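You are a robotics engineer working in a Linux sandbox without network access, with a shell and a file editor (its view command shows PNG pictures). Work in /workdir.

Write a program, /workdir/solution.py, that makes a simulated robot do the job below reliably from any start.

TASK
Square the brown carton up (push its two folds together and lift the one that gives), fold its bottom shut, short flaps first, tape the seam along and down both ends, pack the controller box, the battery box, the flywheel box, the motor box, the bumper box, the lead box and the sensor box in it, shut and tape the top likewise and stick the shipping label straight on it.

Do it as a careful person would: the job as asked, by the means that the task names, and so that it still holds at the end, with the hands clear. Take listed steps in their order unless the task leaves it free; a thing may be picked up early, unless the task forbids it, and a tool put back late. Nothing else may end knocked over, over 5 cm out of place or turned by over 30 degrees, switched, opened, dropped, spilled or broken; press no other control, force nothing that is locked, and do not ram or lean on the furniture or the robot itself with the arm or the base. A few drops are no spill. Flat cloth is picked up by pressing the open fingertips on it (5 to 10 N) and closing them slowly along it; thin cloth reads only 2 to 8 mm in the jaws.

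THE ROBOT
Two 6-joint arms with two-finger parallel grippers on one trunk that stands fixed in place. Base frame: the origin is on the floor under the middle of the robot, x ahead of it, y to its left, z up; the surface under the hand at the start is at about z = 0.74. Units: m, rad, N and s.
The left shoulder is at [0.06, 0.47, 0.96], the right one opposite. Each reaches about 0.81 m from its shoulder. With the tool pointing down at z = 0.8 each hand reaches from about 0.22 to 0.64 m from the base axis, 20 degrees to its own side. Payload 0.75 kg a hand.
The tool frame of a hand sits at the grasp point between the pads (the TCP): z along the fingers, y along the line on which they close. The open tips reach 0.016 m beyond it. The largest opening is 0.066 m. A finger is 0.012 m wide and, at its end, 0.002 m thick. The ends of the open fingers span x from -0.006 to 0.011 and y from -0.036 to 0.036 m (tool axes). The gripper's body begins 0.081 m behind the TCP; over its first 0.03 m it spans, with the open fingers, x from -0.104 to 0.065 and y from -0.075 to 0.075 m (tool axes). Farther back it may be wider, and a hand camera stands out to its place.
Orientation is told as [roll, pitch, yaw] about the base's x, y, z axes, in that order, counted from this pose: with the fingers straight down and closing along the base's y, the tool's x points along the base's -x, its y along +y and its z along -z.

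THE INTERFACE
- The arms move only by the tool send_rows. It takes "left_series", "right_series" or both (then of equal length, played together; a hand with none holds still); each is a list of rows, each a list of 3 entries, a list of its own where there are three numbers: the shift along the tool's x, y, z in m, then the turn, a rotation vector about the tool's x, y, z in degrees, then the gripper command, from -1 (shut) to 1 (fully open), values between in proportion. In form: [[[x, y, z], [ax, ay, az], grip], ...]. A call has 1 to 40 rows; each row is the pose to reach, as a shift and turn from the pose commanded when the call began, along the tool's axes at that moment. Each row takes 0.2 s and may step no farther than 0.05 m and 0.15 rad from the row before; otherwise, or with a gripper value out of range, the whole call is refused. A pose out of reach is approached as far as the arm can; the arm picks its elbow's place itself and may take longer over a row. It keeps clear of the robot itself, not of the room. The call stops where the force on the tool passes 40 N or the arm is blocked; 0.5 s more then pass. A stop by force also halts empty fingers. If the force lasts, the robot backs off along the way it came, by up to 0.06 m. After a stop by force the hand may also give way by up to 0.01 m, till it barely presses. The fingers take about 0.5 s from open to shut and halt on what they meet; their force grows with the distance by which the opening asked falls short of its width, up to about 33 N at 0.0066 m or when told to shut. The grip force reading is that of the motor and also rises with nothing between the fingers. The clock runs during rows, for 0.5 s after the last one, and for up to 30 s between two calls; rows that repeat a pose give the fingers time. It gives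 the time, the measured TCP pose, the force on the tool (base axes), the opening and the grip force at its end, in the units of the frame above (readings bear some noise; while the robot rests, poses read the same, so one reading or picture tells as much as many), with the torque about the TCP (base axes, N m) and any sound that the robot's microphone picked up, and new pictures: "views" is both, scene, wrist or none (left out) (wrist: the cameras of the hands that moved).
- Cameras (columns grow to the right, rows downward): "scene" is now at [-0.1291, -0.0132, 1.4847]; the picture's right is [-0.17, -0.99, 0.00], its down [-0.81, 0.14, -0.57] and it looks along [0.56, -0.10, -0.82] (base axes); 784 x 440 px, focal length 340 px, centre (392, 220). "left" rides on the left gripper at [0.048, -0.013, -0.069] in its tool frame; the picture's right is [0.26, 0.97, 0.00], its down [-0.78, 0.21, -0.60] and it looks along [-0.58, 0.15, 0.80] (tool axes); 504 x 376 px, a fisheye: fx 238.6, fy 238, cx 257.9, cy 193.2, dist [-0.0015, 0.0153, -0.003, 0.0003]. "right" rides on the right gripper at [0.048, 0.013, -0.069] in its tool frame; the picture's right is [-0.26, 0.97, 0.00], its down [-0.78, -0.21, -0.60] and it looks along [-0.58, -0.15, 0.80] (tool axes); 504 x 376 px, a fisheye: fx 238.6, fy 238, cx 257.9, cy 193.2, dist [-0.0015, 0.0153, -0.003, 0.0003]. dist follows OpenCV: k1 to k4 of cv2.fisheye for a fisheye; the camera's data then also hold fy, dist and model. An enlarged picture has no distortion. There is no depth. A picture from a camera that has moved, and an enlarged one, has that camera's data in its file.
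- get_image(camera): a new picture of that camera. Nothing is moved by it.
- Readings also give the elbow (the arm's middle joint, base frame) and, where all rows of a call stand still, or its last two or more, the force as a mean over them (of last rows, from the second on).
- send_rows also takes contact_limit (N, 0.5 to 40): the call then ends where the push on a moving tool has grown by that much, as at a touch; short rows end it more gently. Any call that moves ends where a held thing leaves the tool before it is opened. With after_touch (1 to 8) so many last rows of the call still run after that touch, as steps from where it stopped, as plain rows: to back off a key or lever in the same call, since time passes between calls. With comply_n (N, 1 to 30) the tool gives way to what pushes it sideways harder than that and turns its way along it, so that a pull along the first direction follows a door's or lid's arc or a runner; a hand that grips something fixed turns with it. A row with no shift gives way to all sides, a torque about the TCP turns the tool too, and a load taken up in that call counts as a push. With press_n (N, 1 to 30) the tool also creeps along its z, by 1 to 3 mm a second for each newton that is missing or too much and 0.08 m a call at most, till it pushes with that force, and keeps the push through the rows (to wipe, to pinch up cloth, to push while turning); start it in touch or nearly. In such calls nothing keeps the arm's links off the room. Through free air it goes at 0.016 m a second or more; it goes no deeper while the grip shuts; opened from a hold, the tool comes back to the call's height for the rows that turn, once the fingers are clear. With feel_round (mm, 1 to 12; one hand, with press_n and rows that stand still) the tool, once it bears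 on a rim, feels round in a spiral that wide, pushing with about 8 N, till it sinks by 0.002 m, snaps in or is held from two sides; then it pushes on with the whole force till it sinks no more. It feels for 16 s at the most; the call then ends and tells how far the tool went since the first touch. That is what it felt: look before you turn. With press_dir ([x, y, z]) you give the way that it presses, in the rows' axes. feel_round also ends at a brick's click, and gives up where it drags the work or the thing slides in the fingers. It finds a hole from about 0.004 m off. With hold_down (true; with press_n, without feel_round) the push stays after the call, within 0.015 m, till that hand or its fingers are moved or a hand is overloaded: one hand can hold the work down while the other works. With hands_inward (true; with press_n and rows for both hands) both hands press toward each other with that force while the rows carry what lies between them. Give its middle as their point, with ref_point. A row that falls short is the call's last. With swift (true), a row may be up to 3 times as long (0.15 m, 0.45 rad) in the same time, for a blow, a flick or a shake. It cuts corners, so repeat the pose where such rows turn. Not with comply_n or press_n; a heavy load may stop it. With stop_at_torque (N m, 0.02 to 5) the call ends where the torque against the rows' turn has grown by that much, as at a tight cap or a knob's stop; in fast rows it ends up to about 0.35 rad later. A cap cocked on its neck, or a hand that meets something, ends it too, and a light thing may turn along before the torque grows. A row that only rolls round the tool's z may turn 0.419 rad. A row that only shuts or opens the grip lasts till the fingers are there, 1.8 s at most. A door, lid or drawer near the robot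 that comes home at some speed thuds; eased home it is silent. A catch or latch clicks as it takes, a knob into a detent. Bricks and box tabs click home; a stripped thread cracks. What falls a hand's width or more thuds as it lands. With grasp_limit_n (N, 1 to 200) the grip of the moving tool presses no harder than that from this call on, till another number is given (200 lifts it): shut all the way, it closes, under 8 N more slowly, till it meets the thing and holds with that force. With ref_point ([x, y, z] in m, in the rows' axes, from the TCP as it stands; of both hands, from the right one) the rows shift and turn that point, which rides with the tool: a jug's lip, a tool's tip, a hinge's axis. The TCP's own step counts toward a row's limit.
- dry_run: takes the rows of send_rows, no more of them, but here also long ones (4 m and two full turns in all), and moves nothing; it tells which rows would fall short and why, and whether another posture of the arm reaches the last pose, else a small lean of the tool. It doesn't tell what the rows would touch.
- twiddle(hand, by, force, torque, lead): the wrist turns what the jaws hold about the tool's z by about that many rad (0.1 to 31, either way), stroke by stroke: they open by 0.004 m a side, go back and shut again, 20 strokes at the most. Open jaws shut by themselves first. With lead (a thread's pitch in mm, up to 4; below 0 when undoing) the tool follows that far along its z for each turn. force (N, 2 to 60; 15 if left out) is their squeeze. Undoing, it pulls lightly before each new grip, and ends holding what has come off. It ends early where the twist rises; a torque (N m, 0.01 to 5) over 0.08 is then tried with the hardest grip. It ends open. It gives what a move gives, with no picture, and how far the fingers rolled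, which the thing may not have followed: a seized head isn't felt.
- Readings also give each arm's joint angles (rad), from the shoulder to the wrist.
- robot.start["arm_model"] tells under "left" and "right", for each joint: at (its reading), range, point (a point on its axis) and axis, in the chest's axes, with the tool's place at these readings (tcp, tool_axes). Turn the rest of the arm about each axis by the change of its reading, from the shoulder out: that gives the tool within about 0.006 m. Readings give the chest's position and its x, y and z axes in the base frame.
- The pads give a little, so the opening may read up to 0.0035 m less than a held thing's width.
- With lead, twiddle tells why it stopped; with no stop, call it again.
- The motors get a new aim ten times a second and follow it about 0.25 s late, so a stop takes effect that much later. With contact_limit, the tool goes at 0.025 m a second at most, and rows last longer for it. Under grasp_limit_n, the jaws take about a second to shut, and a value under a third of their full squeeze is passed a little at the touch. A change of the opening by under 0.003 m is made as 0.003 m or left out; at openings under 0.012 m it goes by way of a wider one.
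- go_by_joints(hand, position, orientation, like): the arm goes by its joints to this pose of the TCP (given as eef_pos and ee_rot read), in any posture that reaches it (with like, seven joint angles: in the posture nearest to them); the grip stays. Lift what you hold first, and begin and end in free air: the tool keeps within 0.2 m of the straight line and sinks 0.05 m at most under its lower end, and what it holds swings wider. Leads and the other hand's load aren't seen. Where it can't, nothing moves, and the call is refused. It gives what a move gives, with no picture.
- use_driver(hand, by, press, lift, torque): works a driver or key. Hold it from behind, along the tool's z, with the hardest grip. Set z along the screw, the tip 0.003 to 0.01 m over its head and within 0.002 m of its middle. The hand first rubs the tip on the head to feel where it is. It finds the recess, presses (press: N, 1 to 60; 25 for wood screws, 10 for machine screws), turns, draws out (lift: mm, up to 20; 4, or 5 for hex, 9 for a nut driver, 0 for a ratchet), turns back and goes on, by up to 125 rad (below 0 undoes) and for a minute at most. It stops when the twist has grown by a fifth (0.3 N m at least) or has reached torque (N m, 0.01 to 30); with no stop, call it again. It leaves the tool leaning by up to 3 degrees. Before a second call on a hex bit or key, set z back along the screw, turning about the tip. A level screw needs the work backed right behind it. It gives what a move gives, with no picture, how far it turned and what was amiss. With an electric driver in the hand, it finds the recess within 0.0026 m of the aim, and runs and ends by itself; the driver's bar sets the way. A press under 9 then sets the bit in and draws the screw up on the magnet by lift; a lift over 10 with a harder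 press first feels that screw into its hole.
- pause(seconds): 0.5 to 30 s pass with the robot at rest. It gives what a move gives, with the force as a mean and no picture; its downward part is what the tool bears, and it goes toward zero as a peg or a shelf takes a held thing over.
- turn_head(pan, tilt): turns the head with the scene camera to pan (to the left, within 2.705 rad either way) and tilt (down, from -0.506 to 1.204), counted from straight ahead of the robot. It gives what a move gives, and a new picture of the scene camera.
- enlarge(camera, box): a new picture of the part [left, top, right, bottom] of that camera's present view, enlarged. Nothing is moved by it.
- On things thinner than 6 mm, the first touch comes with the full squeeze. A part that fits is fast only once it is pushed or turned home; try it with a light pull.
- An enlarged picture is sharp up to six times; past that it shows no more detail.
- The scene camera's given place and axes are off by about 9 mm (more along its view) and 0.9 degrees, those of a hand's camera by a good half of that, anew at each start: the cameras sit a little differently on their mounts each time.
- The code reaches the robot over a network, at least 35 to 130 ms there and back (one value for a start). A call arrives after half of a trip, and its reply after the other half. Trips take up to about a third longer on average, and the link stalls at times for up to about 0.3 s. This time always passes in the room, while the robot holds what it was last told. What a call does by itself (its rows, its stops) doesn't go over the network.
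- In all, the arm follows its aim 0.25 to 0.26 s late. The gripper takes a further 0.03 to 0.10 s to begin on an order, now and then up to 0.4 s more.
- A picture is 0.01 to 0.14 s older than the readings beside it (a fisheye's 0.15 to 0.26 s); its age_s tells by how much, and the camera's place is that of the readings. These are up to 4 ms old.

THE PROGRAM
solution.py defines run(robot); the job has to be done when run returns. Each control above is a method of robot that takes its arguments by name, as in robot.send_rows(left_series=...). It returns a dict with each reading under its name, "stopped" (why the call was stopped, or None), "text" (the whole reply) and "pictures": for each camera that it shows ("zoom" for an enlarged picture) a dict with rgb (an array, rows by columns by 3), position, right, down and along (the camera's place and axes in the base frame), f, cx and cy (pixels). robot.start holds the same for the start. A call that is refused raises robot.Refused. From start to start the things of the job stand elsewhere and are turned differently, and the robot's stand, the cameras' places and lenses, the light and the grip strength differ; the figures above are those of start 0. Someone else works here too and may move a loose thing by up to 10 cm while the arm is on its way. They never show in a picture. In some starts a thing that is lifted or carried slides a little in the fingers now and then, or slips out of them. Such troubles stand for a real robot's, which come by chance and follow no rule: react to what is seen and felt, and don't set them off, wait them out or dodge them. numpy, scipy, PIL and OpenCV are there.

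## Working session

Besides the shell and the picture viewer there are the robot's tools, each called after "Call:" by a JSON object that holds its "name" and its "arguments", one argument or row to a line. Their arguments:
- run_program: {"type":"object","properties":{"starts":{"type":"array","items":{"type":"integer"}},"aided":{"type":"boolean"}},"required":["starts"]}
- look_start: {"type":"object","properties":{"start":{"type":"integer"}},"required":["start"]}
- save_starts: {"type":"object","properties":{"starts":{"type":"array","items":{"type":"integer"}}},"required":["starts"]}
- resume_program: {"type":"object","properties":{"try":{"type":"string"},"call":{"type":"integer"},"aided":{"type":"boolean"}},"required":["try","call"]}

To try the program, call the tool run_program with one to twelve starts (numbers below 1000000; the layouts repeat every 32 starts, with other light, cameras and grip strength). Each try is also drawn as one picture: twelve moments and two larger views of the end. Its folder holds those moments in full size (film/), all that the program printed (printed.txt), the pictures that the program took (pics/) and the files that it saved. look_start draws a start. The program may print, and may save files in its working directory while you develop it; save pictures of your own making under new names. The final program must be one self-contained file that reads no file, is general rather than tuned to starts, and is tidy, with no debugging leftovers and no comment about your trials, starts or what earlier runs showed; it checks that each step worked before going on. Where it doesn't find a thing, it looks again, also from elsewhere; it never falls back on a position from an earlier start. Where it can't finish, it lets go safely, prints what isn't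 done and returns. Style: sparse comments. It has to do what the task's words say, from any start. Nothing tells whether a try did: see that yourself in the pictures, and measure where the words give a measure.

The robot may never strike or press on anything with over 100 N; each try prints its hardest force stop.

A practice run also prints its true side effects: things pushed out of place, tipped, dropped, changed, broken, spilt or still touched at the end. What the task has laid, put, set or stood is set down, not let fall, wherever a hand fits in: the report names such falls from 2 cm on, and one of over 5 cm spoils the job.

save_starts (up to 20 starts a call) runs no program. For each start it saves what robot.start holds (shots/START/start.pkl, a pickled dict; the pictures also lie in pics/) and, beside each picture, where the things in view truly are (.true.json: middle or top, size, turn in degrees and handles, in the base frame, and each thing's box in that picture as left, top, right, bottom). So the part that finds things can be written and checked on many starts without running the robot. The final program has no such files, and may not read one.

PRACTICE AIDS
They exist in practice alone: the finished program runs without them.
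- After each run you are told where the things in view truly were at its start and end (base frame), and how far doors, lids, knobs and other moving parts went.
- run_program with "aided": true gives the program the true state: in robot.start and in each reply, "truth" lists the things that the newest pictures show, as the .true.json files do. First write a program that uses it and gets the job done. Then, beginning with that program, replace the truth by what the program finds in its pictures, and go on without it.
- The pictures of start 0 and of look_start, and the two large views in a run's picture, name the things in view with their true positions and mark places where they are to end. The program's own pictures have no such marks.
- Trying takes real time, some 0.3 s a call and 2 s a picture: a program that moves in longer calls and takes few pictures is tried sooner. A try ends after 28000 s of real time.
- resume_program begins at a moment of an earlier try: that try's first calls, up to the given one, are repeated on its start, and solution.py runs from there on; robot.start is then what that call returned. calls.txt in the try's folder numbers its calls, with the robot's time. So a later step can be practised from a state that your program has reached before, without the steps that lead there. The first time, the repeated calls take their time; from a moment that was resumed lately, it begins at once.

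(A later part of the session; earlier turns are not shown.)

```bash
cd /workdir && cat src/job2.py
```

```text
    # -------------------------------------------------------------- erecting the carton

    def see_tube(self, shears):
        """Looks at the lying carton; True if it is where it was."""
        (centre, yaw, _), shape = self.tube, functools.partial(tube, far=self.far)
        view = self.eyes.scene(on_table(centre + 0.04 * heading(yaw), yaw, (0.56, 0.4, 0.2)).corners())
        shear, found, turned, share = view.find_card(shape, shears, centre, yaw)
        if len(shears) > 1 and shear > 2:
            shear, found, turned, share = view.find_card(shape, shear + np.arange(-9, 10, 3), found, turned)
        cmp_tube(self.rig, found, turned, shear, share)  #D
        if share < 0.35:
            raise Failed("the carton is not to be seen")
        self.tube = found, turned, shear
        reach = 0.17 * np.cos(rad(shear))
        self.things["flat"] = on_table(found + reach / 2 * heading(turned), turned, (0.244 + abs(reach), 0.273, 0.008 + 0.17 * np.sin(rad(shear))))
        return norm(found - centre) < 0.006 and abs(turned - yaw) < 3

    def slide_flat(self):
        rig = self.rig
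        for _ in range(5):
            centre, yaw, _ = self.tube
            self.flat = centre + 0.085 * heading(yaw), yaw
            way = self.flat_way()
            off = way[-1][0] - self.flat[0]
            if abs(off[0]) < 0.015 and -0.03 < off[1] < 0.007 and abs(way[-1][1] - yaw) < 4:
                return
            plans, goals = rig.agree(lambda h, *how: sliding(h, way, *how), [(0, 0), (0, 0.05), (-0.05, 0.05), (0.05, 0.05)],
                                     list(itertools.product((-10, 0, 10, 20, 30), (0, 180))),
                                     lambda along, near, lean, twist: 3 * (abs(along) + near) + 0.004 * abs(lean), ("flat",))
            paths = {h: sliding(h, way, *plans[h]) for h in HANDS}
            rig.enter(goals, 0.04)
            if self.see_tube((2,)):
                rig.both(lambda h: paths[h][1])
                rig.both(lambda h: paths[h][2:], shift=0.008, turn=0.04)
                self.tube = way[-1][0] - 0.085 * heading(way[-1][1]), way[-1][1], 2
            rig.rest(*HANDS)
            self.see_tube((2,))
        raise Failed("the flat carton cannot be brought to its place")

    def touch_table(self, poses):
        """Sets both hands down on the table; the heights at which they stop correct the arms' own."""
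        rig = self.rig
        rig.both(lambda h: poses[h].moved(0.014 * EZ), shift=0.01)
        rig.settle(*HANDS)
        for h in HANDS:
            for depth in np.arange(-0.008, 0.02, 0.003):
                rig.move(**{h: poses[h].moved(-depth * EZ)}, shift=0.004)
                if rig.lag(h)[2] < -0.004:
                    error = rig.pose(h).tip[2] - 0.011 * abs(poses[h].R[2, 0]) - TABLE
                    log("touch", h, round(error * 1000, 1), rig.lag(h), rig.force(h))  #D
                    rig.arm[h].base = rig.arm[h].base - error * EZ
                    break
        rig.both(lambda h: poses[h].moved(0.006 * EZ))

    def open_flat(self, fold, u, force):
        rig = self.rig
        self.touch_table({h: at_fold(h, fold, u, -0.022) for h in HANDS})
        rig.both(lambda h: [at_fold(h, fold, u, squeeze, lift) for squeeze, lift in ((-0.012, 0), (0.008, 0), (0.012, 0.022))], shift=0.004)
        for squeeze in np.arange(0.018, 0.09, 0.006):
            if not rig.both(lambda h: at_fold(h, fold, u, squeeze, 0.022), shift=0.004):
                return False
            apart = (rig.pose("right").tip - rig.pose("left").tip) @ u
            log(f"  squeeze {squeeze:.3f} apart {apart:.4f} F {rig.force('left') @ u:.0f} {rig.force('right') @ u:.0f} z {rig.pose('left').tip[2] - TABLE:.4f} {rig.pose('right').tip[2] - TABLE:.4f}", truth_of(rig, "back wall"))  #D
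            if (rig.force("right") - rig.force("left")) @ u > 2 * force or apart < 0.4:
                break
        return True

    def square(self):
        """Pushes the folds together, raises the one that gives, and bends the tube past square so that it stays."""
        rig = self.rig
        for force in (24, 28, 24, 31, 21, 28, 0):
            self.see_tube((2, 20, 35, 50, 70, 90))
            if self.tube[2] < 10:
                self.slide_flat()
            centre, yaw, shear = self.tube
            if shear > 84:
                return
            u = heading(yaw)
            fold, first = centre - 0.12 * u, max(shear, 30)

            def path(h, slide):
                start = at_fold(h, fold, u, -0.022) if shear < 10 else at_corner(h, fold, u, shear).moved(SIDE[h] * 0.02 * u)
                bend = [at_corner(h, fold + slide * u, u, angle) for angle in range(100, 141, 10) if h == "right"]
                return [start.moved(0.05 * EZ), start.moved(0.004 * EZ)] + raising(h, fold, u, first, slide) + bend

            slides = [(slide,) for slide in np.arange(0, 0.27, 0.015)
                      if not slide or all(tool.gap(on_table(centre + slide * u, yaw, (0.248, 0.273, 0))) > 0.012 for tool in self.tools())]
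            plans, goals = rig.agree(path, slides, cost=lambda slide: 3 * abs((centre + slide * u)[1] + 0.06), ignore=("flat", "table"))
            paths, foot = {h: path(h, *plans[h]) for h in HANDS}, fold + plans["left"][0] * u
            rig.enter(goals, SHUT)
            if not self.see_tube((shear,)):
                continue
            if self.open_flat(fold, u, force) if shear < 10 else rig.both(lambda h: paths[h][1], shift=0.01):
                rig.both(lambda h: paths[h][2:10], shift=0.008)
                tr(rig, "back wall")  #D
                rig.move(right=at_corner("right", foot, u, 97), shift=0.005)
                stop = rig.aim("left")
                rig.move(left=[stop.moved(0.002 * EZ - 0.03 * u), stop.moved(0.06 * EZ - 0.06 * u), stop.moved(0.2 * EZ - 0.16 * u)], shift=0.01)
                rig.move(right=paths["right"][10:], shift=0.008)
                rig.pause(5)
                tr(rig, "back wall"); rep(rig, "bent", "right")  #D
                back = [at_corner("right", foot, u, angle).moved((0.008 + (130 - angle) * 0.0003) * EZ) for angle in range(130, 79, -10)]
                rig.move(right=back, shift=0.01)
                self.tube = foot + 0.12 * u, yaw, 90
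            rig.both(lambda h: [rig.pose(h).moved(SIDE[h] * 0.02 * u + up * EZ) for up in (0.01, 0.08)])
            self.things["flat"] = on_table(self.tube[0], yaw, (0.3, 0.273, 0.18 if self.tube[2] > 10 else 0.012))
            rig.rest(*HANDS)
        raise Failed("the carton will not stay square")

    def see_carton(self, *states):
        """Looks at the standing carton, whose flaps are in one of the states; True if it is where it was."""
        was = self.carton
        view = self.eyes.scene(Block(was.at(), 0, (0.42, 0.56, 0.3)).corners())
        angles, centre, axis, share = view.find_card(was.shape, states or [was.angles], was.centre, was.axis)
        cmp_carton(self.rig, centre, axis, angles, share)  #D
        if share < 0.3:
            raise Failed("the carton is not to be seen")
        self.place(Carton(centre, axis, was.rim, angles))
        return norm(centre - was.centre) < 0.007 and abs(axis - was.axis) < 3

    def see_flaps(self):
        """Looks at how far the upper flaps are folded; gives the near one's angle, which hardly shows in the outline."""
        upright, folded = ((0, 0, 0), (45, 0, 0), (70, 5, 5), (90, 0, 0), (87, 0, 44)), ((87, 50, 50), (87, 70, 70), (90, 90, 90))
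        self.see_carton(*((short, near, short, far) for short, near, far in (upright if self.carton.angles[1] < 30 else folded)))
        return self.carton.angles[1]

    def place(self, carton):
        self.things.pop("flat", None)
        self.carton, self.things["carton"] = carton, carton.block()

    def stands(self, felt):
        """Whether the carton that was being tipped now stands; it is looked at unless the hands have felt that."""
        if felt is None:
            view = self.eyes.scene(cuboid((0.2, 0.62), (-0.36, 0.24), (TABLE, TABLE + 0.28)))
            up = view.find_card(self.carton.shape, [self.carton.angles], self.carton.centre, self.carton.axis)[3]
            down = view.find_card(functools.partial(tube, far=self.far), [self.tube[2]], *self.tube[:2])[3]
            log("stands", round(up, 2), round(down, 2))  #D
            felt = up >= down
        self.things.pop("flat" if felt else "carton", None)
        return felt

    def stand_up(self, rim=ON_FLAPS):
        """Takes the lying carton by its near short flaps and stands it up, with these on top."""
        rig, goal = self.rig, Carton(*self.station("stand"), rim)
        ways = list(itertools.product((15, 22, 29, 36), (90, 82, 74, 66)))
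        for _ in range(4):
            self.see_tube((self.tube[2],))
            plans, goals = rig.agree(lambda h, *how: sum(standing_up(h, *self.tube, self.far, goal, *how), []), ways,
                                     cost=lambda pitch, most: 0.004 * pitch - 0.015 * (most - 90), ignore=("flat",))
            paths = {h: standing_up(h, *self.tube, self.far, goal, *plans[h]) for h in HANDS}
            rig.enter(goals, 0.055)
            if not self.see_tube((self.tube[2],)):
                continue
            rig.both(lambda h: paths[h][0][1])
            rig.settle(*HANDS)
            if rig.both(lambda h: paths[h][0][2], shift=0.01):
                rig.grip(3, left=SHUT, right=SHUT)
            rep(rig, "pinch")  #D
            if all(0.0012 < rig.width(h) < 0.006 for h in HANDS):
                rig.both(lambda h: paths[h][1], shift=0.012)
                rep(rig, "stood")  #D
                stood = all(0.0012 < rig.width(h) < 0.006 and norm(rig.lag(h)) < 0.02 for h in HANDS)
                rig.grip(2, left=0.045, right=0.045)
                rig.both(lambda h: paths[h][2], shift=0.012)
                self.place(goal)
                rig.rest(*HANDS)
                if self.stands(stood or None):
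                    return
            else:
                rig.grip(2, left=0.055, right=0.055)
                rig.both(lambda h: paths[h][0][0], shift=0.012)
                rig.rest(*HANDS)
        raise Failed("the carton cannot be stood up")

    def drag(self, at, axis, within=0.012):
        """Slides the carton along by its near long flap."""
        rig = self.rig
        for _ in range(5):
            self.see_carton()
            carton = self.carton
            if norm((carton.centre - at)[:2]) < within and abs(carton.axis - axis) < 250 * within:
                return
            rig.rest("left")
            how, q = rig.choose("right", lambda *how: dragging(carton, at, axis, *how), ignore=("carton",),
                                options=itertools.product((-30, -15, 0, 15, 30), (-30, -15, 0, 15, 30), (1, -1)),
                                cost=lambda first, last, flip: 0.003 * (abs(first) + abs(last)) + 0.02 * abs(first - last))
            above, pinch, *way, clear = dragging(carton, at, axis, *how)
            rig.enter({"right": q}, above.gap)
            if not self.see_carton():
                continue
            rig.settle("right")
            if rig.move(right=pinch, shift=0.01):
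                rig.grip(3, right=SHUT)
            log("drag", how); rep(rig, "pinch", "right")  #D
            if 0.0012 < rig.width("right") < 0.006:
                rig.move(right=way, shift=0.008, turn=0.04)
                self.place(carton.toward(at, axis))
                above = clear
            rig.grip(2, right=above.gap)
            rig.move(right=above, shift=0.012)
            rig.rest("right")
        raise Failed("the carton cannot be brought to its place")

    def plan_shove(self, at, turn):
        """As much of a shove as both arms can follow, if need be by way of the middle between them."""
        carton, middle = self.carton, self.station("label")[0] + vec(0.015, -0.03, 0)
        for centre, share in ((at, 1), (at, 0.55), (middle, 0.55), (middle, 0.2)):
            axis = carton.axis + share * turn
            with contextlib.suppress(Cramped):
                return centre, axis, *self.rig.agree(
                    lambda h, *how: cornering(h, carton, centre, axis, *how), [(45,), (135,), (225,), (315,)],
                    list(itertools.product((0, 10, 20, 30), (1, -1))), lambda corner, lean, flip: 0.004 * lean, ("carton",))
        raise Cramped("the two hands find no hold on the carton")

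    def shove(self, at, axis, within=0.015):
        """Slides and turns the shut carton between both hands, by a quarter turn at a time; it trails them a little."""
        rig = self.rig
        for _ in range(9):
            self.see_carton()
            turn = axis - self.carton.axis
            if norm((self.carton.centre - at)[:2]) < within and abs(turn) < 300 * within:
                return self.place(self.carton.toward(self.carton.centre, self.carton.axis % 180))
            *goal, plans, goals = self.plan_shove(at, turn / np.ceil(abs(turn) / 105 + 0.01) + np.clip(turn, -3.5, 3.5))
            rig.enter(goals, OPEN)
            if self.see_carton():
                paths = {h: cornering(h, self.carton, *goal, *plans[h]) for h in HANDS}
                rig.both(lambda h: paths[h][:2], shift=0.012)
                rig.settle(*HANDS)
                if rig.both(lambda h: paths[h][2:-2], shift=0.006, turn=0.05):
                    rep(rig, "shoved")  #D
                    rig.both(lambda h: paths[h][-2:], shift=0.012)
                    self.place(self.carton.toward(*goal))
                else:
                    rig.withdraw(*HANDS, by=0.08)
            rig.rest(*HANDS)
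        raise Failed("the carton cannot be brought to its place")

    # -------------------------------------------------------------- flaps

    def approach(self, build, own, cost=None, gap=SHUT):
        """Brings both hands to the start of their paths on the carton; gives each hand's option."""
        for _ in range(4):
            self.see_carton()
            plans, goals = self.rig.agree(lambda h, *how: build(h, self.carton, *how), [()], own, cost, ("carton",))
            self.rig.enter(goals, gap)
            if self.see_carton():
                return plans
        raise Failed("the carton does not stay in its place")

    def crease_short_flaps(self, most):
        """Bends the empty carton's short flaps far inward, so that they spring back to level. The hands barely fit
        between the long flaps: one that comes down on an edge tries again a little to the side."""
        rig, aside = self.rig, dict.fromkeys(HANDS, 0.0)

        def path(h, carton, steep):
            return ([short_flap(h, carton, 0, steep, off=0.045)] + [short_flap(h, carton, a, steep) for a in np.linspace(0, most, 16)])

        def bend(first, last, shift=0.008):
            angles, near = np.linspace(first, last, 2 + abs(last - first) // 10), self.carton.out(NEAR)
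            return rig.both(lambda h: [short_flap(h, self.carton, a, *plans[h]).moved(aside[h] * near) for a in angles], shift=shift)
< truncated lines 262-653 >
...h, carton, at, axis, *how), []),
                                  list(itertools.product((50, 56), (-90, 90), (-45, -35, -25, -15))), lambda lean, twist, first: -0.01 * lean, OPEN)
            paths = {h: laying_down(h, self.carton, at, axis, *plans[h]) for h in HANDS}
            rig.both(lambda h: paths[h][0])
            rig.settle(*HANDS)
            rig.both(lambda h: paths[h][1], shift=0.005)
            rep(rig, "squeezed"); log(norm(rig.pose("left").tip - rig.pose("right").tip))  #D
            rig.both(lambda h: paths[h][2], shift=0.004, turn=0.04)
            rig.pause(2)
            for i in range(len(paths["left"][3])):
                moved = rig.both(lambda h: paths[h][3][i], shift=0.005)
                if not moved or i > 1 and rig.lag("left")[2] + rig.lag("right")[2] < -0.006:
                    break
            rep(rig, f"laid {i}")  #D
            tips = [rig.pose(h).tip for h in HANDS]
            laid = norm(tips[0] - tips[1]) > 0.195 and max(tips[0][2], tips[1][2]) < TABLE + 0.195
            rig.both(lambda h: [rig.pose(h).moved(push=k * rig.aim(h).push) for k in (1, 0.6, 0.3)] + paths[h][4], shift=0.005)
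            self.tube, self.far = (vec(*at[:2], TABLE), axis - 180, 90), 0.056
            self.things["flat"] = on_table(at, axis, (0.248, 0.273, 0.178))
            standing = self.things.pop("carton")
            rig.rest(*HANDS)
            self.things["carton"] = standing
            if not self.stands(False if laid else None):
                return
        raise Failed("the carton cannot be laid on its side")

    def turn_upright(self):
        self.stand_up(UPRIGHT)

    def stow(self):
        """Sets the box in the left hand down on its stack; False if it has swung round in the jaws or is lost."""
        rig, (_, name, home, (lean, _, slide)) = self.rig, self.held
        stack = STACK_OF[name]
        for _ in range(4):
            spot = Block((*self.carton.at(STACKS[stack][0])[:2], self.levels[stack] + home.size[2] / 2), self.carton.axis, home.size)
            path = stowing(self.carton, spot, lean, slide)
            score, q = rig.rate("left", path, ("carton", "table", "right", *BOXES))
            if score:
                rig.travel("left", q, pace=0.8)
                if self.see_carton():
                    break
            self.drag(*self.station("pack"), 0.025 if score else 0.01)
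        else:
            raise Failed("the carton does not stay in its place")
        if self.holds_box():
            grasp = box_grasp(home, 0, lean, 0, slide)
            swung = self.eyes.hand("left").has_swung(name, rig.pose("left"), (home.corners() - grasp.p) @ grasp.R)
            cmp_held(self)  #D
            if swung:
                self.put()
                return False
            rig.settle("left")
            rig.move(left=[pose.moved(gap=SHUT) for pose in path[1:-1]], shift=0.01)
            rig.settle("left", tries=2)
            rig.lower("left", path[-1], np.arange(0.012, -0.017, -0.004))
        placed, top = self.holds_box(), spot.top + rig.pose("left").p[2] - path[-1].p[2]
        self.release(spot, path[-1])
        rig.move(left=[pose for pose in path[-2::-1] if pose.p[2] > rig.aim("left").p[2] - 0.005], shift=0.015)
        cmp_box(rig, name, spot, round(top - spot.top, 3), "put")  #D
        if placed:
            self.levels[stack] = np.clip(top, spot.top - 0.003, spot.top + 0.03)
        elif not self.lies_in_carton(name):
            self.seek_box(name)
            return False
        return True

    def lies_in_carton(self, name):
        view = self.eyes.peer("left", self.carton.at(up=-0.08), -EZ, 0.15, (0.26, 0.32))
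        fits = (view.find_box(name, None, level) for level in {FLOOR, *self.levels})
        return any(share > 0.45 and self.things["carton"].distance(box.centre) < 0 for box, share in fits)

    def pack_box(self, name):
        for _ in range(8):
            found = self.packing_grasps(name, self.things[name])
            log("pack", name, found and found[0][0])  #D
            if not found:
                self.restage(name)
            elif self.take("left", name, *found[0]) and self.stow():
                return
        raise Failed(f"the {name} box cannot be packed")

    def pack(self):
        self.seek_lost()
        self.drag(*self.station("pack"))
        while self.unpacked:
            self.pack_box(self.unpacked[0])
            del self.things[self.unpacked.pop(0)]
        self.rig.rest("left")

    def restage(self, name):
        """Moves a box to where it can be taken in the way that its stack needs."""
        size, room = self.things[name].size, [on_table(self.carton.centre, self.carton.axis, BODY + (0.12, 0.12, 0))]
        spots = (spot for spot in self.parking(name, room) if self.packing_grasps(name, on_table(*spot, size)))
        spots = list(itertools.islice(spots, 30))
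        if not (self.shift_box("left", name, spots) or self.rake("left", name) or self.shift_box("left", name, spots, True)):
            raise Failed(f"the {name} box is out of reach")

    def fold_top(self):
        """With the boxes under them the short flaps cannot be creased flat, so the right hand wedges both down."""
        rig = self.rig

        def first(h, carton, lean):
            return pinning(carton, lean) if h == "left" else wedging(carton)

        def path(h, carton, lean, *how):
            return (first(h, carton, lean) + changing_flaps(h, carton, *how) + [long_flap(h, carton, a, *how, off=-0.02) for a in range(0, 91, 15)]
                    + [straddling(carton, 0.01)] * (h == "left"))

        plans = self.approach(path, list(itertools.product((44, 38, 33), (15, 30, 45, 60), (41, 49))),
                              lambda lean, skew, _: 0.004 * skew - 0.008 * (lean - 44))
        short, plans = {h: first(h, self.carton, plans[h][0]) for h in HANDS}, {h: plans[h][1:] for h in HANDS}
        rig.both(lambda h: short[h][0])
        rig.settle(*HANDS)
        wedged = rig.both(lambda h: short[h][1:-2], shift=0.008) and rig.move(right=short["right"][-2:], shift=0.004)
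        if not wedged or rig.lag("right")[2] < -0.016:
            return self.let_go()
        rep(rig, "wedge"); snap(self, self.carton.at(), 0.2, "top flap")  #D
        rig.move(left=changing_flaps("left", self.carton, *plans["left"]), shift=0.012)
        if not self.turn_flaps({"left": plans["left"]}, 0, 56):
            return self.let_go()
        rep(rig, "far"); snap(self, self.carton.at(), 0.2, "top flap")  #D
        rig.move(right=changing_flaps("right", self.carton, *plans["right"]), shift=0.012)
        return self.hold_shut(plans) if self.turn_one_by_one(plans, 63) else self.let_go()

    def close_top(self):
        for _ in range(4):
            if self.see_flaps() < 30:
                self.drag(*self.taping_station())
            self.bring_to_tape()
            if self.fold_long_flaps() if min(self.carton.angles[::2]) > 80 else self.fold_top():
                return
        raise Failed("the top flaps will not shut")

    # -------------------------------------------------------------- label

    def see_label(self):
        """Looks at the label on its feeder, with the right hand's camera if that hand hides it; True if it is about where it was."""
        was = self.label
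        if not (was and (self.note_label(self.eyes.scene(on_table(was[0], 0, (0.4, 0.4, 0.08)).corners()))
                         or self.note_label(self.eyes.hand("right")))):
            self.search_table(self.note_label, "label")
            return False
        cmp_feeder(self.rig, was, self.label)  #D
        return norm(self.label[0] - was[0]) < 0.015 and abs(self.label[1] - was[1]) < 6

    def peel_label(self):
        """Takes the label off its feeder. A hand that has to take it askew needs the carton turned to suit."""
        rig, (at, axis), turn = self.rig, self.station("label"), 0
        ways = list(itertools.product((15, 22, 30, 38, 45), (1, -1), (0, -12, 12, -24, 24)))
        for _ in range(5):
            self.shove(at, axis - turn, 0.018)
            self.see_label()
            how, q = rig.choose("right", lambda *how: peeling(*self.label, *how), ways,
                                lambda pitch, roll, skew: 0.007 * pitch + 0.012 * abs(skew), ("feeder", "leaflet"))
            if how[2] > turn:
                turn = how[2]
                continue
            rig.enter({"right": q}, peeling(*self.label, *how)[0].gap)
            if self.see_label():
                path = peeling(*self.label, *how)
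                rig.move(right=path[1], shift=0.01)
                rig.settle("right")
                if rig.move(right=path[2], shift=0.005):
                    rig.grip(3, right=SHUT)
                    log("peel", how); rep(rig, "pinch", "right")  #D
                    rig.move(right=path[3:], shift=0.005)
                    self.label_grip = how[1:]
                    rig.arm["right"].carry(label_load(*self.label_grip))
                    return
                rig.move(right=path[1::-1], shift=0.01)
            rig.rest("right")
        raise Failed("the label cannot be taken off its feeder")

    def sight_label(self, profile):
        spot = self.carton.at(0, LABEL_OFF)
        found = self.eyes.scene(Block(spot + 0.03 * EZ, 0, (0.2, 0.3, 0.06)).corners()).find_label_over(spot, self.carton.axis, profile)
        cmp_label(self, *found)  #D
        return found

    def bring_label(self):
        """The right hand brings the label over the carton, and the left one waits beside it."""
        rig, (roll, skew) = self.rig, self.label_grip
        for _ in range(4):
            self.see_carton()
            carton = self.carton
            how, q = rig.choose("right", lambda *how: sum(labelling(carton.at(0, LABEL_OFF), carton.axis, *how), []),
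                                [(pitch + abs(skew) / 6, roll, skew) for pitch in (28, 32, 36)], lambda pitch, *_: 0.01 * pitch, ("carton", "left"))
            rig.travel("right", q, pace=0.6)
            waiting = [dabbing(carton, 0.12, 0.05), dabbing(carton, 0.05), dabbing(carton, -0.05)]
            rig.enter({"left": rig.choose("left", lambda: waiting, [()], ignore=("carton", "right"))[1]}, waiting[0].gap)
            if self.see_carton():
                self.place(carton)
                return how
            rig.rest("left")
        raise Failed("the carton does not stay in its place")

    def lay_label(self, pitch, *grip):
        """Lines the label up by eye and lays it down; gives the hand's way out, or None if it has no label."""
        rig = self.rig
        goal = spot, axis = self.carton.at(0, LABEL_OFF), self.carton.axis
        for _ in range(4):
            lay, away = labelling(spot, axis, pitch, *grip)
            rig.move(right=lay[1], shift=0.006)
            rig.settle("right")
            centre, yaw, share = self.sight_label(label_profile(pitch, pitch + 13, 0.016))
            if share < 0.3:
                rig.move(right=lay[0])
                return None
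            if norm(centre - goal[0]) < 0.003 and abs(yaw - goal[1]) < 2:
                break
            spot, axis = goal[0] + rot_z(rad(goal[1] - yaw)) @ (spot - centre), axis + goal[1] - yaw
        rig.move(right=lay[2:], shift=0.004)
        return away

    def dab(self, along, gap=0.034):
        rig = self.rig
        rig.move(left=[rig.aim("left").moved(0.01 * EZ), dabbing(self.carton, along, 0.01, gap)], shift=0.008)
        rig.bear("left", dabbing(self.carton, along, 0, gap), 11)

    def stick_label(self):
        rig = self.rig
        for _ in range(3):
            if self.label_grip is None:
                self.peel_label()
            away, self.label_grip = self.lay_label(*self.bring_label()), None
            rig.arm["right"].carry()
            if away:
                rig.move(left=dabbing(self.carton, 0.045, 0.02), shift=0.01)
                for along in (0.045, 0.018, -0.006):
                    self.dab(along)
                rig.grip(3, right=away[0].gap)
                rig.move(right=away, shift=0.004)
                rig.rest("right")
                for along in (-0.02, -0.035, -0.05):
                    self.dab(along, 0.02)
                rig.withdraw("left")
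                return
            rig.rest(*HANDS)
        raise Failed("the label does not come off its feeder")

    def press_label(self):
        rig = self.rig
        waiting = [dabbing(self.carton, -0.048, 0.04, 0.054), dabbing(self.carton, 0.048, 0.04, 0.054)]
        rig.enter({"left": rig.choose("left", lambda: waiting, [()], ignore=("carton",))[1]}, waiting[0].gap)
        for along in np.linspace(-0.048, 0.048, 6):
            self.dab(along, 0.054)
        rig.withdraw("left")
        rig.rest("left")
        self.see_carton()
        _, yaw, share = self.sight_label([(-0.057, 0), (0.057, 0)])
        if share < 0.55 or abs(yaw - self.carton.axis) > 6:
            raise Failed("the label does not lie flat and straight on the carton")

    # -------------------------------------------------------------- troubles

    def stand_clear(self):
        """Puts down what the hands hold and takes them out of the way, as far as that can be done."""
        rig = self.rig

        def leave(h):
            if rig.clearance(h, rig.joints(h)[None])[0] < 0.01:
                if not len(rig.arm[h].load):
                    rig.grip(2, **{h: max(rig.width(h), 0.03)})
                rig.withdraw(h)

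        self.holding = False
        for h in HANDS:
            rig.arm[h].lose(rig.joints(h))
        for action in (lambda: leave("right"), lambda: leave("left"), lambda: self.held and self.put(),
                       lambda: self.gun_out and self.put_gun(), lambda: rig.rest("left"), lambda: rig.rest("right")):
                action()


STEPS = (("calibrating the cameras", Job.calibrate), ("finding the things", Job.survey), ("making room", Job.clear),
         ("squaring the carton", Job.square), ("standing it up", Job.stand_up),
         ("shutting and taping its bottom", Job.tape_bottom), ("turning it round", Job.turn_round), ("taping the other end", Job.tape_bottom),
         ("laying it down", Job.lay_down), ("standing it upright", Job.turn_upright), ("packing the boxes", Job.pack),
         ("shutting and taping its top", Job.tape_top), ("turning it round", Job.turn_round), ("taping the other end", Job.tape_top),
         ("sticking the label on", Job.stick_label), ("pressing it down", Job.press_label))


def run(robot):
    job = Job(robot)
    for done, (_, step) in enumerate(STEPS):
        for _ in range(3):
            try:
                step(job)
                break
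            except Exception as trouble:
                print(f"Trouble: {trouble}.")
                job.stand_clear()
        else:
            print("Not done: " + ", ".join(what for what, _ in STEPS[done:]) + ".")
            return
    print("The carton is packed, taped and labelled.")
```

```bash
cd /workdir && sed -n 340,560p src/job2.py
```

```text
        heights = [rig.pose(h).tip[2] - self.carton.at()[2] for h in HANDS]
        rig.move(right=[long_flap("right", self.carton, 90, *plans["right"], off=k) for k in (0.012, 0.09)])
        self.place(Carton(self.carton.centre, self.carton.axis, self.carton.rim, CLOSED))
        rig.rest("right")
        rep(rig, "hold", "left")  #D
        log("heights", np.round(heights, 3))  #D
        was = self.carton
        self.see_carton()
        stayed = norm(self.carton.centre - was.centre) < 0.04 and abs(self.carton.axis - was.axis) < 14
        return stayed and max(*heights, rig.pose("left").tip[2] - was.at()[2]) < 0.019 or self.let_go()

    def close_bottom(self):
        for most in (154, 160, 165):
            if self.see_flaps() < 30:
                self.drag(*self.station("stand"), 0.015 if self.cramped else 0.05)
                if not self.crease_short_flaps(most):
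                    continue
                self.drag(*self.taping_station())
            self.bring_to_tape()
            if self.fold_long_flaps():
                return
        raise Failed("the bottom flaps will not shut")

    # -------------------------------------------------------------- tape

    def look_for_gun(self, centre, yaw):
        return self.note_gun(self.eyes.scene(on_table(centre + 0.08 * heading(yaw), 0, (0.5, 0.5, 0.06)).corners()))

    def see_gun(self):
        """Looks at the lying tape gun; True if it is where it was."""
        was = self.gun
        if not (was and self.look_for_gun(*was)):
            self.search_table(self.note_gun, "tape gun")
            return False
        cmp_gun(self.rig, *self.gun, 1)  #D
        return norm(self.gun[0] - was[0]) < 0.008 and abs(self.gun[1] - was[1]) < 5

    def rate_stroke(self, carton, slant):
        path = [rolling(carton, *place) for part in tape_stroke(carton, slant) for place in part]
        return self.rig.rate("right", path, ("carton", "handle", "roll", "table", "left"), [1])

    def can_tape(self, centre, axis, score=1.5):
        rig, arm, carton = self.rig, self.rig.arm["right"], Carton(centre, axis, self.carton.rim, CLOSED)
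        self.things["carton"] = carton.block()
        arm.carry(*GUN_LOAD)
        can = self.rate_stroke(carton, 28)[0] > score and rig.rate("left", [straddling(carton)], ("carton", "right"))[0] > score
        arm.carry()
        can = can and bool(self.gun_ways())
        self.place(self.carton)
        return can

    def taping_station(self):
        """The place nearest to the usual one where the carton can be taped, with the gun and the feeder where they are."""
        self.see_gun()
        (at, axis), offs = self.station("tape"), cuboid(range(-2, 5), range(-2, 7), range(-2, 3))
        places = [(at + 0.013 * off * (1, 1, 0), axis + 3 * off[2]) for off in sorted(offs, key=norm)]
        for play in (1, 0.5, 0):
            for centre, turned in places:
                if (min(tool.distance(centre) for tool in self.tools()) > 0.17 and self.can_tape(centre, turned, 1.75)
                        and all(self.can_tape(centre + play * 0.01 * way, turned + play * 3 * turn)
                                for way, turn in ((EX, 1), (-EX, -1), (EY, 1), (-EY, -1)))):
                    log("station", centre, turned, play)  #D
                    return centre, turned
        raise Cramped("there is no room for taping the carton")

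    def bring_to_tape(self):
        """Moves the carton till the arms can tape it."""
        for within in (0.012, 0.008, 0.006):
            if not self.can_tape(self.carton.centre, self.carton.axis, 1.65):
                (self.drag if self.carton.angles[1] < 30 else self.shove)(*self.taping_station(), within)

    def holds_gun(self):
        return 0.017 < self.rig.width("right") < 0.032

    def gun_ways(self, centre, yaw):
        return self.rig.ranked("right", lambda raised: gun_path(centre, yaw, raised), [(0,), (10,), (20,), (30,)],
                               lambda raised: 0.002 * raised, ("handle", "roll", "table", "left"))

    def take_gun(self):
        rig = self.rig
        for _ in range(6):
            self.see_gun()
            ways = self.gun_ways()
            if not ways:
                break
            (raised,), q = ways[0]
            rig.enter({"right": q}, 0.056)
            centre, yaw = self.gun
            if not self.see_gun():
                continue
            start, above, _, grasp, lifted = gun_path(centre, yaw, raised)
            rig.move(right=above)
            rig.settle("right")
            if rig.move(right=grasp, shift=0.008):
                rig.grip(3, right=SHUT)
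            rep(rig, "gun", "right")  #D
            if self.holds_gun():
                if not (self.gun_out or self.gun_home and norm(centre - self.gun_home[0]) < 0.025):
                    self.gun_home = centre, yaw
                self.gun_out, self.gun_width = True, rig.width("right")
                rig.arm["right"].carry(*GUN_LOAD)
                rig.move(right=lifted.moved(gap=SHUT), shift=0.012)
                if self.holds_gun():
                    del self.things["handle"], self.things["roll"]
                    return
                self.recover_gun()
            else:
                rig.move(right=[grasp, start])
        raise Failed("the tape gun cannot be taken up")

    def recover_gun(self):
        """Finds the gun where it has fallen, and gets it on its proper side and within reach."""
        rig = self.rig
        rig.arm["right"].carry()
        rig.grip(2, right=OPEN)
        for _ in range(5):
            rig.rest("right")
            if not self.note_fallen_gun(self.eyes.scene(cuboid((0.25, 0.72), (-0.7, -0.1), (TABLE, TABLE + 0.22)))):
                self.search_table(self.note_fallen_gun, "tape gun")
            log("fallen gun", self.gun[0][:2].round(3), round(self.gun[1]), self.gun_rest, [(t["centre"], t["yaw"], t.get("tilt")) for k, t in rig.robot.truth.items() if "gun" in k])  #D
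            if self.gun_rest == GUN_RESTS[0] and abs(self.gun[1]) < 50 and self.gun_ways():
                return
            self.right_gun()
        raise Failed("the tape gun cannot be brought back")

    def right_gun(self):
        """Lifts the gun by its tail, so that it swings down in the loose jaws, and lays it at home the proper way round."""
        rig, roll, arm = self.rig, self.gun_rest[0], self.rig.arm["right"]
        lays = {twist: rig.ranked("right", lambda *how: laying_gun(*self.gun_home, roll, *how),
                                  itertools.product(((34, 34), (44, 24), (32, 4), (24, -4)), [twist + 180 * (roll == 180)], (0, -15, 15, -30, 30)),
                                  lambda leans, _, turn: 0.01 * abs(turn), ("handle", "roll", "table", "leaflet")) for twist in (0, 180)}
        ignore, cost = ("handle", "table", "leaflet"), lambda lean, twist, aside, *lift: 0.003 * abs(lean - 15) + 0.01 * abs(aside)
        grasps = rig.ranked("right", lambda *how: dangling(*self.gun, self.gun_rest, *how),
                            itertools.product(range(-40, 61, 10), [twist for twist in lays if lays[twist]], (0, -15, 15, -28, 28)), cost, ignore)
        how, q = rig.choose("right", lambda *how: dangling(*self.gun, self.gun_rest, *how),
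                            [(*how, lift) for how, _ in grasps[:10] for lift in itertools.product((0, 0.12, 0.24), (0, 0.1, 0.2))], cost, ignore)
        (_, above, grasp, lifted), (laid, start) = dangling(*self.gun, self.gun_rest, *how), lays[how[1]][0]
        *way, down, away = laying_gun(*self.gun_home, roll, *laid)
        log("right_gun", how, laid)  #D
        rig.enter({"right": q}, grasp.gap)
        rig.move(right=above)
        rig.settle("right")
        if rig.move(right=grasp, shift=0.005, contact_limit=16):
            rig.move(right=[grasp.moved(gap=SHUT)] * 8, grasp_limit_n=11)
        rep(rig, "tail", "right")  #D
        try:
            if 0.017 < rig.width("right") < 0.045:
                arm.carry([(0, 0, z, 0.05) for z in np.arange(0.04, 0.26, 0.04)], 3.5)
                rig.move(right=lifted.moved(gap=SHUT), shift=0.01)
                snap(self, lifted.p - 0.2 * EZ, 0.3, None)  #D
                rig.travel("right", start, pace=0.4)
                rig.pause(2)
                snap(self, way[0].p - 0.2 * EZ, 0.3, None)  #D
                rig.move(right=[pose.moved(gap=SHUT) for pose in (*way, down)], shift=0.008, turn=0.05)
                snap(self, down.p, 0.3, None)  #D
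                above = away
        finally:
            arm.carry()
            rig.move(right=[rig.aim("right").moved(gap=OPEN)] * 4, grasp_limit_n=200)
        rig.move(right=above.moved(gap=OPEN), shift=0.008)

    def put_gun(self):
        """Lays the gun back where it was taken from; if it has slipped out or lies askew, takes it up again."""
        rig = self.rig
        for _ in range(5):
            if not self.holds_gun():
                self.recover_gun()
                self.take_gun()
            (raised,), q = rig.choose("right", lambda raised: gun_path(*self.gun_home, raised)[::-1], [(0,), (10,), (20,), (30,)],
                                      lambda raised: 0.002 * raised, ("table", "left", "feeder", "leaflet"))
            start, above, near, grasp, _ = gun_path(*self.gun_home, raised)
            rig.travel("right", q, pace=0.7)
            rig.move(right=near.moved(gap=SHUT), shift=0.012)
            rig.settle("right")
            if self.holds_gun():
                rig.move(right=grasp.moved(0.001 * EZ, SHUT), shift=0.004)
                rig.arm["right"].carry()
                rig.grip(2, right=SHUT)
                rig.grip(3, right=grasp.gap)
                rig.move(right=[above, start], shift=0.012)
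                rig.rest("right")
                centre, yaw = self.gun_home
                if self.look_for_gun(centre, yaw) and norm(self.gun[0] - centre) < 0.022 and abs(self.gun[1] - yaw) < 15:
                    self.gun_out = False
                    return
        raise Failed("the tape gun cannot be laid back")

    def roll(self, along, up, tilt, inward=0.0, down=0.0):
        """Moves the roller; True if tape is heard to come off. The gun's twist in the jaws shows in their opening."""
        rig = self.rig
        self.gun_width = min(self.gun_width, rig.width("right"))
        twist = 0 if down else np.sign(along) * min(4000 * (rig.width("right") - self.gun_width), 15)
        pose = rolling(self.carton, along, up, tilt, inward, down, twist)
        aside = self.droop - 0.001 * abs(twist) * (inward > 0)
        moved = rig.move(right=pose.moved(aside * self.carton.out(NEAR), push=pose.push), shift=0.005, turn=0.03)
        rep_roller(self, twist, inward)  #D
        if not (moved and self.holds_gun()):
            raise Failed("the tape gun has caught or slipped")
        return "rip" in rig.heard

    def roll_strip(self, force):
        """Leans on the right end till the tape takes, and lays it up that wall and along the seam; False if none comes off."""
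        rig = self.rig
        rated = [(*self.rate_stroke(self.carton, slant), slant) for slant in (16, 22, 28, 36, 44)]
        score, q, slant = max(rated, key=lambda r: r[0] - 0.008 * r[2])
        if not score:
            return False
        log("slant", slant)  #D
        before, wall, edge, seam, away = tape_stroke(self.carton, slant)
        rig.travel("right", q, pace=0.7)
        if not self.holds_gun():
            return False
        for self.droop, most in ((0.004, 5), (0.016, 5), (-0.008, 5), (0.004, 8), (0.016, 8), (0.028, 8)):
            self.roll(*before[-1])
            rig.settle("right", within=0.003, tries=2)
            push = next((push for push in np.arange(0, most, 1.5) if self.roll(*wall[0], push)), None)
            if push is not None:
                for more, place in zip((2.5, 3, 3.5, 3.5, 3.5), wall[1:]):
                    self.roll(*place, push + more)
                for place in edge:
                    self.roll(*place)
```

```bash
cd /workdir && cat mc.py; sed -n 58,80p src/job.py; cat ed.py
```

```text
# whole job on a kinematic stand-in with perfect sight: finds layouts that the planning cannot handle
import os; os.environ['OMP_NUM_THREADS']=os.environ['OPENBLAS_NUM_THREADS']='1'
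import sys,pickle,types,time,traceback
src=''.join(l for f in 'core see paths job job2'.split() for l in open(f'/workdir/src/{f}.py') if not l.rstrip().endswith('#D'))
exec(compile(src,'sol','exec')); open('/tmp/sol_mc.py','w').write(src)
LAY=pickle.load(open('/workdir/lay.pkl','rb')); START=pickle.load(open('/workdir/shots/0/start.pkl','rb'))
def tools_of(gun,label):
    c,y=gun; return [on_table(c,y,(0.13,0.024,0.046)),on_table(c+rot_z(rad(y))@vec(.155,.013,0),y,(.175,.115,.06)),on_table(label[0]+.013*heading(label[1]+90),label[1],(.135,.155,.085))]
def layout(seed):
    r=np.random.default_rng(seed); L=LAY[seed%32]; J=lambda p,d,a:(vec(*p[0][:2],TABLE)+r.uniform(-d,d,3)*(1,1,0),p[1]+r.uniform(-a,a))
    if seed<64:
        b=r.uniform(-.008,.008,3)*(1,1,0)*(seed>31); M=lambda p:(vec(*p[0][:2],TABLE)+b,p[1])
        return dict(edges=L['edges'],flat=M(L['flat']),gun=M(L['gun']),label=M(L['label']),boxes={k:Block(v[0]+b,*v[1:]) for k,v in L['boxes'].items()})
    same=[k for k in LAY.values() if abs(k['edges'][1]-L['edges'][1])<.075 and abs(k['edges'][0]-L['edges'][0])<.04]
    def pick(key):
        K=same[r.integers(len(same))]; c,y=K[key]; return c+(L['edges'][1]-K['edges'][1])*EY,y
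    while True:
        flat,gun,label=J(pick('flat'),.015,8),J(pick('gun'),.015,8),J(pick('label'),.012,10)
        F=on_table(*flat,(.41,.273,.012)); T=tools_of(gun,label)
        if min(F.gap(t) for t in T)<.015 or T[1].gap(T[2])<.012 or not -.43<label[0][1]<-.18 or not .65<label[0][0]<.75 or gun[0][1]>-.28 or F.corners()[:,0].min()<L['edges'][0]-.04 or gun[0][0]<L['edges'][0]+.08: continue
        slots=[v[0] for v in L['boxes'].values()]; boxes={}
        for k,i in zip(BOXES,r.permutation(7)):
            for t in range(200):
                b=on_table(slots[i]+r.uniform(-1,1,3)*(.015+t*.0004),r.uniform(-180,180),BOXES[k][0]); c=b.corners()
                if min(b.gap(o) for o in [F,*T])>.012 and all(b.gap(o)>.03 for o in boxes.values()) and c[:,0].min()>L['edges'][0]+.005 and c[:,1].max()<L['edges'][1]-.03 and b.centre[0]<.69 and min(norm((b.centre-shoulder(h))[:2]) for h in HANDS)<.72: boxes[k]=b; break
        if len(boxes)==7: return dict(edges=L['edges'],flat=flat,gun=gun,label=label,boxes=boxes)
def callers(n=7):
    f=sys._getframe(2); out={}
    while f and n: out.setdefault(f.f_code.co_name,f); f=f.f_back; n-=1
    return out
class FRig(Rig):
    def joints(s,h): return s.arm[h].want if hasattr(s,'arm') else REST.copy()
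    def width(s,h):
        j=s.job; c=callers()
        if 'holds_gun' in c or 'take_gun' in c or 'roll' in c: return .024 if s.arm[h].gap<.01 else s.arm[h].gap
        if 'holds' in c: l=c['holds'].f_locals; return across(l['box'],l['how'][0])
        if 'holds_box' in c: return j.held[2].size[1]
        return max(.003,s.arm[h].gap)
    def force(s,h): return vec(30,0,0)
    def pause(s,t): pass
    def play(s,tracks,**k):
        for h,t in tracks.items(): a=s.arm[h]; a.want,a.gap,a.push=t[-1][0].copy(),t[-1][1],t[-1][2]; a.anchored=True
        s.heard=['rip']; s.job.watch(tracks); return True
    def swing(s,h,goal,pace): a=s.arm[h]; a.want=goal.copy(); a.anchored=True; a.push=np.zeros(3); return True
    def jump(s,h,q): return s.swing(h,q,1)
    def lower(s,h,pose,heights): s.move(**{h:pose.moved(gap=SHUT)})
class FView:
    def __init__(s,j): s.j=j
    def find_card(s,shape,states,c,y): return (s.j.tube[2] if isinstance(shape,functools.partial) else s.j.carton.angles),c,y,1.0
    def find_gun(s): return (*s.j.L['gun'],1.0)
    def find_label(s,near=None): return (*s.j.L['label'],1.0)
    def find_flat(s): return (*s.j.flat,1.0)
    def has_swung(s,*a): return False
    def find_box(s,name,*a): return s.j.real[name],1.0
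    def find_table(s): return np.array([[s.j.L['edges'][0],0]]),s.j.L['edges'][1]
_raking=raking
class FJob(Job):
    def __init__(s,L):
        global Rig
        R,Rig=Rig,FRig; super().__init__(types.SimpleNamespace(start=START)); Rig=R
        s.rig.job=s; s.L=L; s.real=dict(L['boxes']); s.flat=L['flat']; s.strips=0; s.notes=[]; s.near={}
        s.rig.last=dict(START,stopped=None); s.step=''
        s.eyes=types.SimpleNamespace(scene=lambda *a:FView(s),hand=lambda h:FView(s),peer=lambda *a:FView(s))
        s.things["leaflet"]=Block((0.92,0,0.9),0,(0.4,0.7,0.4))
    def watch(s,tracks):
        c=callers(9)
        for h,t in tracks.items():
            Q=np.array([k[0] for k in t])[::3]; C,r=s.rig.arm[h].balls(Q,max(k[1] for k in t))
            for k,b in s.things.items():
                if k in ('handle','roll') and any('gun' in n for n in c) or k=='feeder' and 'peel_label' in c or k in BOXES and set(c)&{'take','put','stow','rake','release'}: continue
                if k in BOXES or k in('handle','roll','feeder'):
                    d=(b.distance(C)-r).min()
                    if d<-.004: key=s.step+':'+k; s.near[key]=min(s.near.get(key,0),round(d*1000))
    def calibrate(s): pass
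    rng=None; event=None
    def due(s,kind):
        if s.event and s.event[0]==kind:
            s.event[1]-=1
            if s.event[1]<0: s.event=None; return True
    def nudge(s,kind,shapes,skip):
        for _ in range(100):
            d=s.rng.uniform(.04,.1)*heading(s.rng.uniform(0,360)); t=s.rng.uniform(-12,12); B=shapes(d,t)
            O=[b for k,b in {**s.things,**{k:s.real[k] for k in s.unpacked}}.items() if k not in (*skip,'deck','mast','leaflet') and b is not NOWHERE]
            if all(b.gap(o)>.012 for b in B for o in O) and all(b.centre[0]>s.edges[0]+min(b.size[:2])/2*.7+.01 and b.centre[0]<.69+.06*(kind=='label') and s.edges[1]-1.24<b.centre[1]<s.edges[1]-.05 and min(norm((b.centre-shoulder(h))[:2]) for h in HANDS)<.72 for b in B):
                s.notes.append(f'<{kind}@{s.step}{d[:2].round(2).tolist()}>'.replace(' ','')); return d,t
        return 0*EX,0
    def see_gun(s):
        if 'take_gun' in callers(2) and s.due('gun'):
            c,y=s.L['gun']; d,t=s.nudge('gun',lambda d,t:tools_of((c+d,y+t),s.L['label'])[:2],('handle','roll')); s.L['gun']=c+d,y+t
        return super().see_gun()
    def see_label(s):
        if s.due('label'):
            c,y=s.L['label']; d,t=s.nudge('label',lambda d,t:tools_of(s.L['gun'],(c+d,y+t))[2:],('feeder',)); s.L['label']=c+d,y+t
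        return super().see_label()
    def see_carton(s,*a):
        if not s.holding and 'hold_shut' not in callers(3) and s.due('carton'):
            c=s.carton; d,t=s.nudge('carton',lambda d,t:[on_table(c.centre+d,c.axis+t,BODY)],('carton',)); s.carton=Carton(c.centre+d,c.axis+t,c.rim,c.angles); super().see_carton(*a); return False
        return super().see_carton(*a)
    def see_tube(s,a):
        if s.due('tube'):
            f=s.things['flat']; d,t=s.nudge('tube',lambda d,t:[Block(f.centre+d,f.yaw+t,f.size)],('flat',)); c,y,k=s.tube; s.tube=c+d,y+t,k; super().see_tube(a); return False
        return super().see_tube(a)
    def spot_box(s,view,name,near=None):
        if near is not None and s.due('box'):
            b=s.real[name]; d,t=s.nudge(name,lambda d,t:[Block(b.centre+d,b.yaw+3*t,b.size)],(name,)); s.real[name]=Block(b.centre+d,b.yaw+3*t,b.size); return False
        return super().spot_box(view,name,near)
    def place(s,c):
        if s.rng and set(callers(1))&{'drag','shove','stand_up'} and s.carton is not None and norm(c.centre-s.carton.centre)+abs(c.axis-s.carton.axis)%180>.01:
            c=Carton(c.centre+s.rng.normal(0,.004,3)*(1,1,0),c.axis+s.rng.normal(0,1.2),c.rim,c.angles)
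        super().place(c)
    def survey(s):
        if s.tube: s.flat=s.tube[0]+.085*heading(s.tube[1]),s.tube[1]
        super().survey()
    def touch_table(s,poses): s.rig.both(lambda h:poses[h].moved(.006*EZ))
    def release(s,spot,down): s.real[s.held[1]]=spot; super().release(spot,down)
    def take(s,h,name,how,q): s.notes+=[name[:3]+h[0]]*(s.step!='pack' or 'shift_box' in callers()); return super().take(h,name,how,q)
    def seek_box(s,name):
        c=callers()
        if 'rake' in c: b=s.real[name]; s.real[name]=Block(b.centre+.9*c['rake'].f_locals['shift'],b.yaw,b.size); s.notes.append('rake-'+name[:3])
        super().seek_box(name)
    def see_seam(s): return np.full(12,s.strips%2==1)
    def taped(s,depth):
        s.strips+=s.rolled; ok,s.rolled=s.rolled,0; return bool(ok)
    rolled=0
    def roll_strip(s,f): ok=super().roll_strip(f); s.rolled=int(ok); return ok
    def sight_label(s,p): return s.carton.at(0,LABEL_OFF),s.carton.axis,1.0
def trial(seed,until=None,tries=2):
    j=FJob(layout(seed)); t0=time.time(); res='ok'
    if seed>=1000:
        r=j.rng=np.random.default_rng(seed+7); kind=r.choice(['gun','box','carton','tube','label'],p=(.25,.25,.3,.15,.05)); j.event=[kind,r.integers(dict(gun=8,box=10,carton=70,tube=10,label=2)[kind])]
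        for h in HANDS: j.rig.arm[h].offset=r.normal(0,(.012,)*3+(.04,)*3); j.rig.arm[h].base=r.normal(0,.004,3)
    for i,(_,step) in enumerate(STEPS):
        j.step=step.__name__
        if j.step==until: break
        for k in range(tries):
            try: getattr(j,j.step)(); break
            except Exception as e:
                tb=traceback.extract_tb(e.__traceback__); msg=f'FAIL {i} '+'>'.join(f.name for f in tb[1:])+' '+repr(e)[:70]
                if k<tries-1: j.notes.append('RETRY'); j.stand_clear()
        else: res=msg; break
    return j,f'{seed} {res} t{time.time()-t0:.0f} {" ".join(j.notes)} {j.near or ""}'
def draw(j,extra=()):
    im=np.full((300,620,3),255,np.uint8)
    def poly(b,c,th=1): P=b.corners()[[0,2,6,4]]; cv2.polylines(im,[np.int32(np.c_[(.7-P[:,1])*450,(.85-P[:,0])*450])],True,c,th)
    for b in j.L['boxes'].values(): poly(b,(200,200,200))
    for k,b in j.things.items():
        if k not in('deck','mast') and b is not NOWHERE: poly(b,(0,0,255) if k in BOXES else (0,0,0),2); cv2.putText(im,k[:3],tuple(np.int32([(.7-b.centre[1])*450-12,(.85-b.centre[0])*450+4])),0,.4,(0,90,0))
    for b in extra: poly(b,(200,150,80))
    poly(Block((j.edges[0]+.3,j.edges[1]-.64,0),0,(.6,1.28,0)),(0,150,0)); return im
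if __name__=='__main__':
    import multiprocessing as mp
    seeds=eval(sys.argv[1]); until=sys.argv[2] if len(sys.argv)>2 else None
    def f(s): return trial(s,until)[1]
    with mp.Pool(2) as p:
        for r in p.imap(f,seeds): print(r,flush=True)
    on = tip_at(vec(*box.centre[:2], box.top + 0.004), frame(leaning(toward, lean), x=toward), 0.008)
    return [on.moved(0.05 * EZ + 0.03 * toward), on.moved(0.012 * EZ), on.moved(push=-7 * EZ), on.moved(shift, push=-7 * EZ),
            on.moved(shift + 0.004 * EZ), on.moved(shift + 0.05 * EZ)]


class Job:
    def __init__(self, robot):
        self.rig = Rig(robot)
        self.things = self.rig.things
        self.things.update(dict.fromkeys(BOXES, NOWHERE))
        self.eyes = self.edges = self.flat = self.tube = self.carton = self.label = None
        self.gun = self.gun_home = self.gun_width = self.gun_rest = None
        self.droop, self.held, self.label_grip = 0.0, None, None
        self.holding = self.gun_out = False
        self.levels, self.unpacked = [FLOOR] * 3, list(BOXES)
        self.far = 0.1365

    # -------------------------------------------------------------- looking

    def calibrate(self):
        rig = self.rig
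        self.things["leaflet"] = Block((0.92, 0, 0.9), 0, (0.4, 0.7, 0.4))
        self.things["clutter"] = Block((0.55, 0, 0.78), 0, (0.7, 1.4, 0.08))
def sub(f,a,b,n=1):
    f='/workdir/src/'+f+'.py'; s=open(f).read(); assert s.count(a)==n,(f,a[:60],s.count(a)); open(f,'w').write(s.replace(a,b))
def cut(f,a,b,new):
    f='/workdir/src/'+f+'.py'; s=open(f).read(); assert s.count(a)==1,(f,a,s.count(a)); i=s.index(a); k=s.index(b,i+len(a)); open(f,'w').write(s[:i]+new+s[k:])
```

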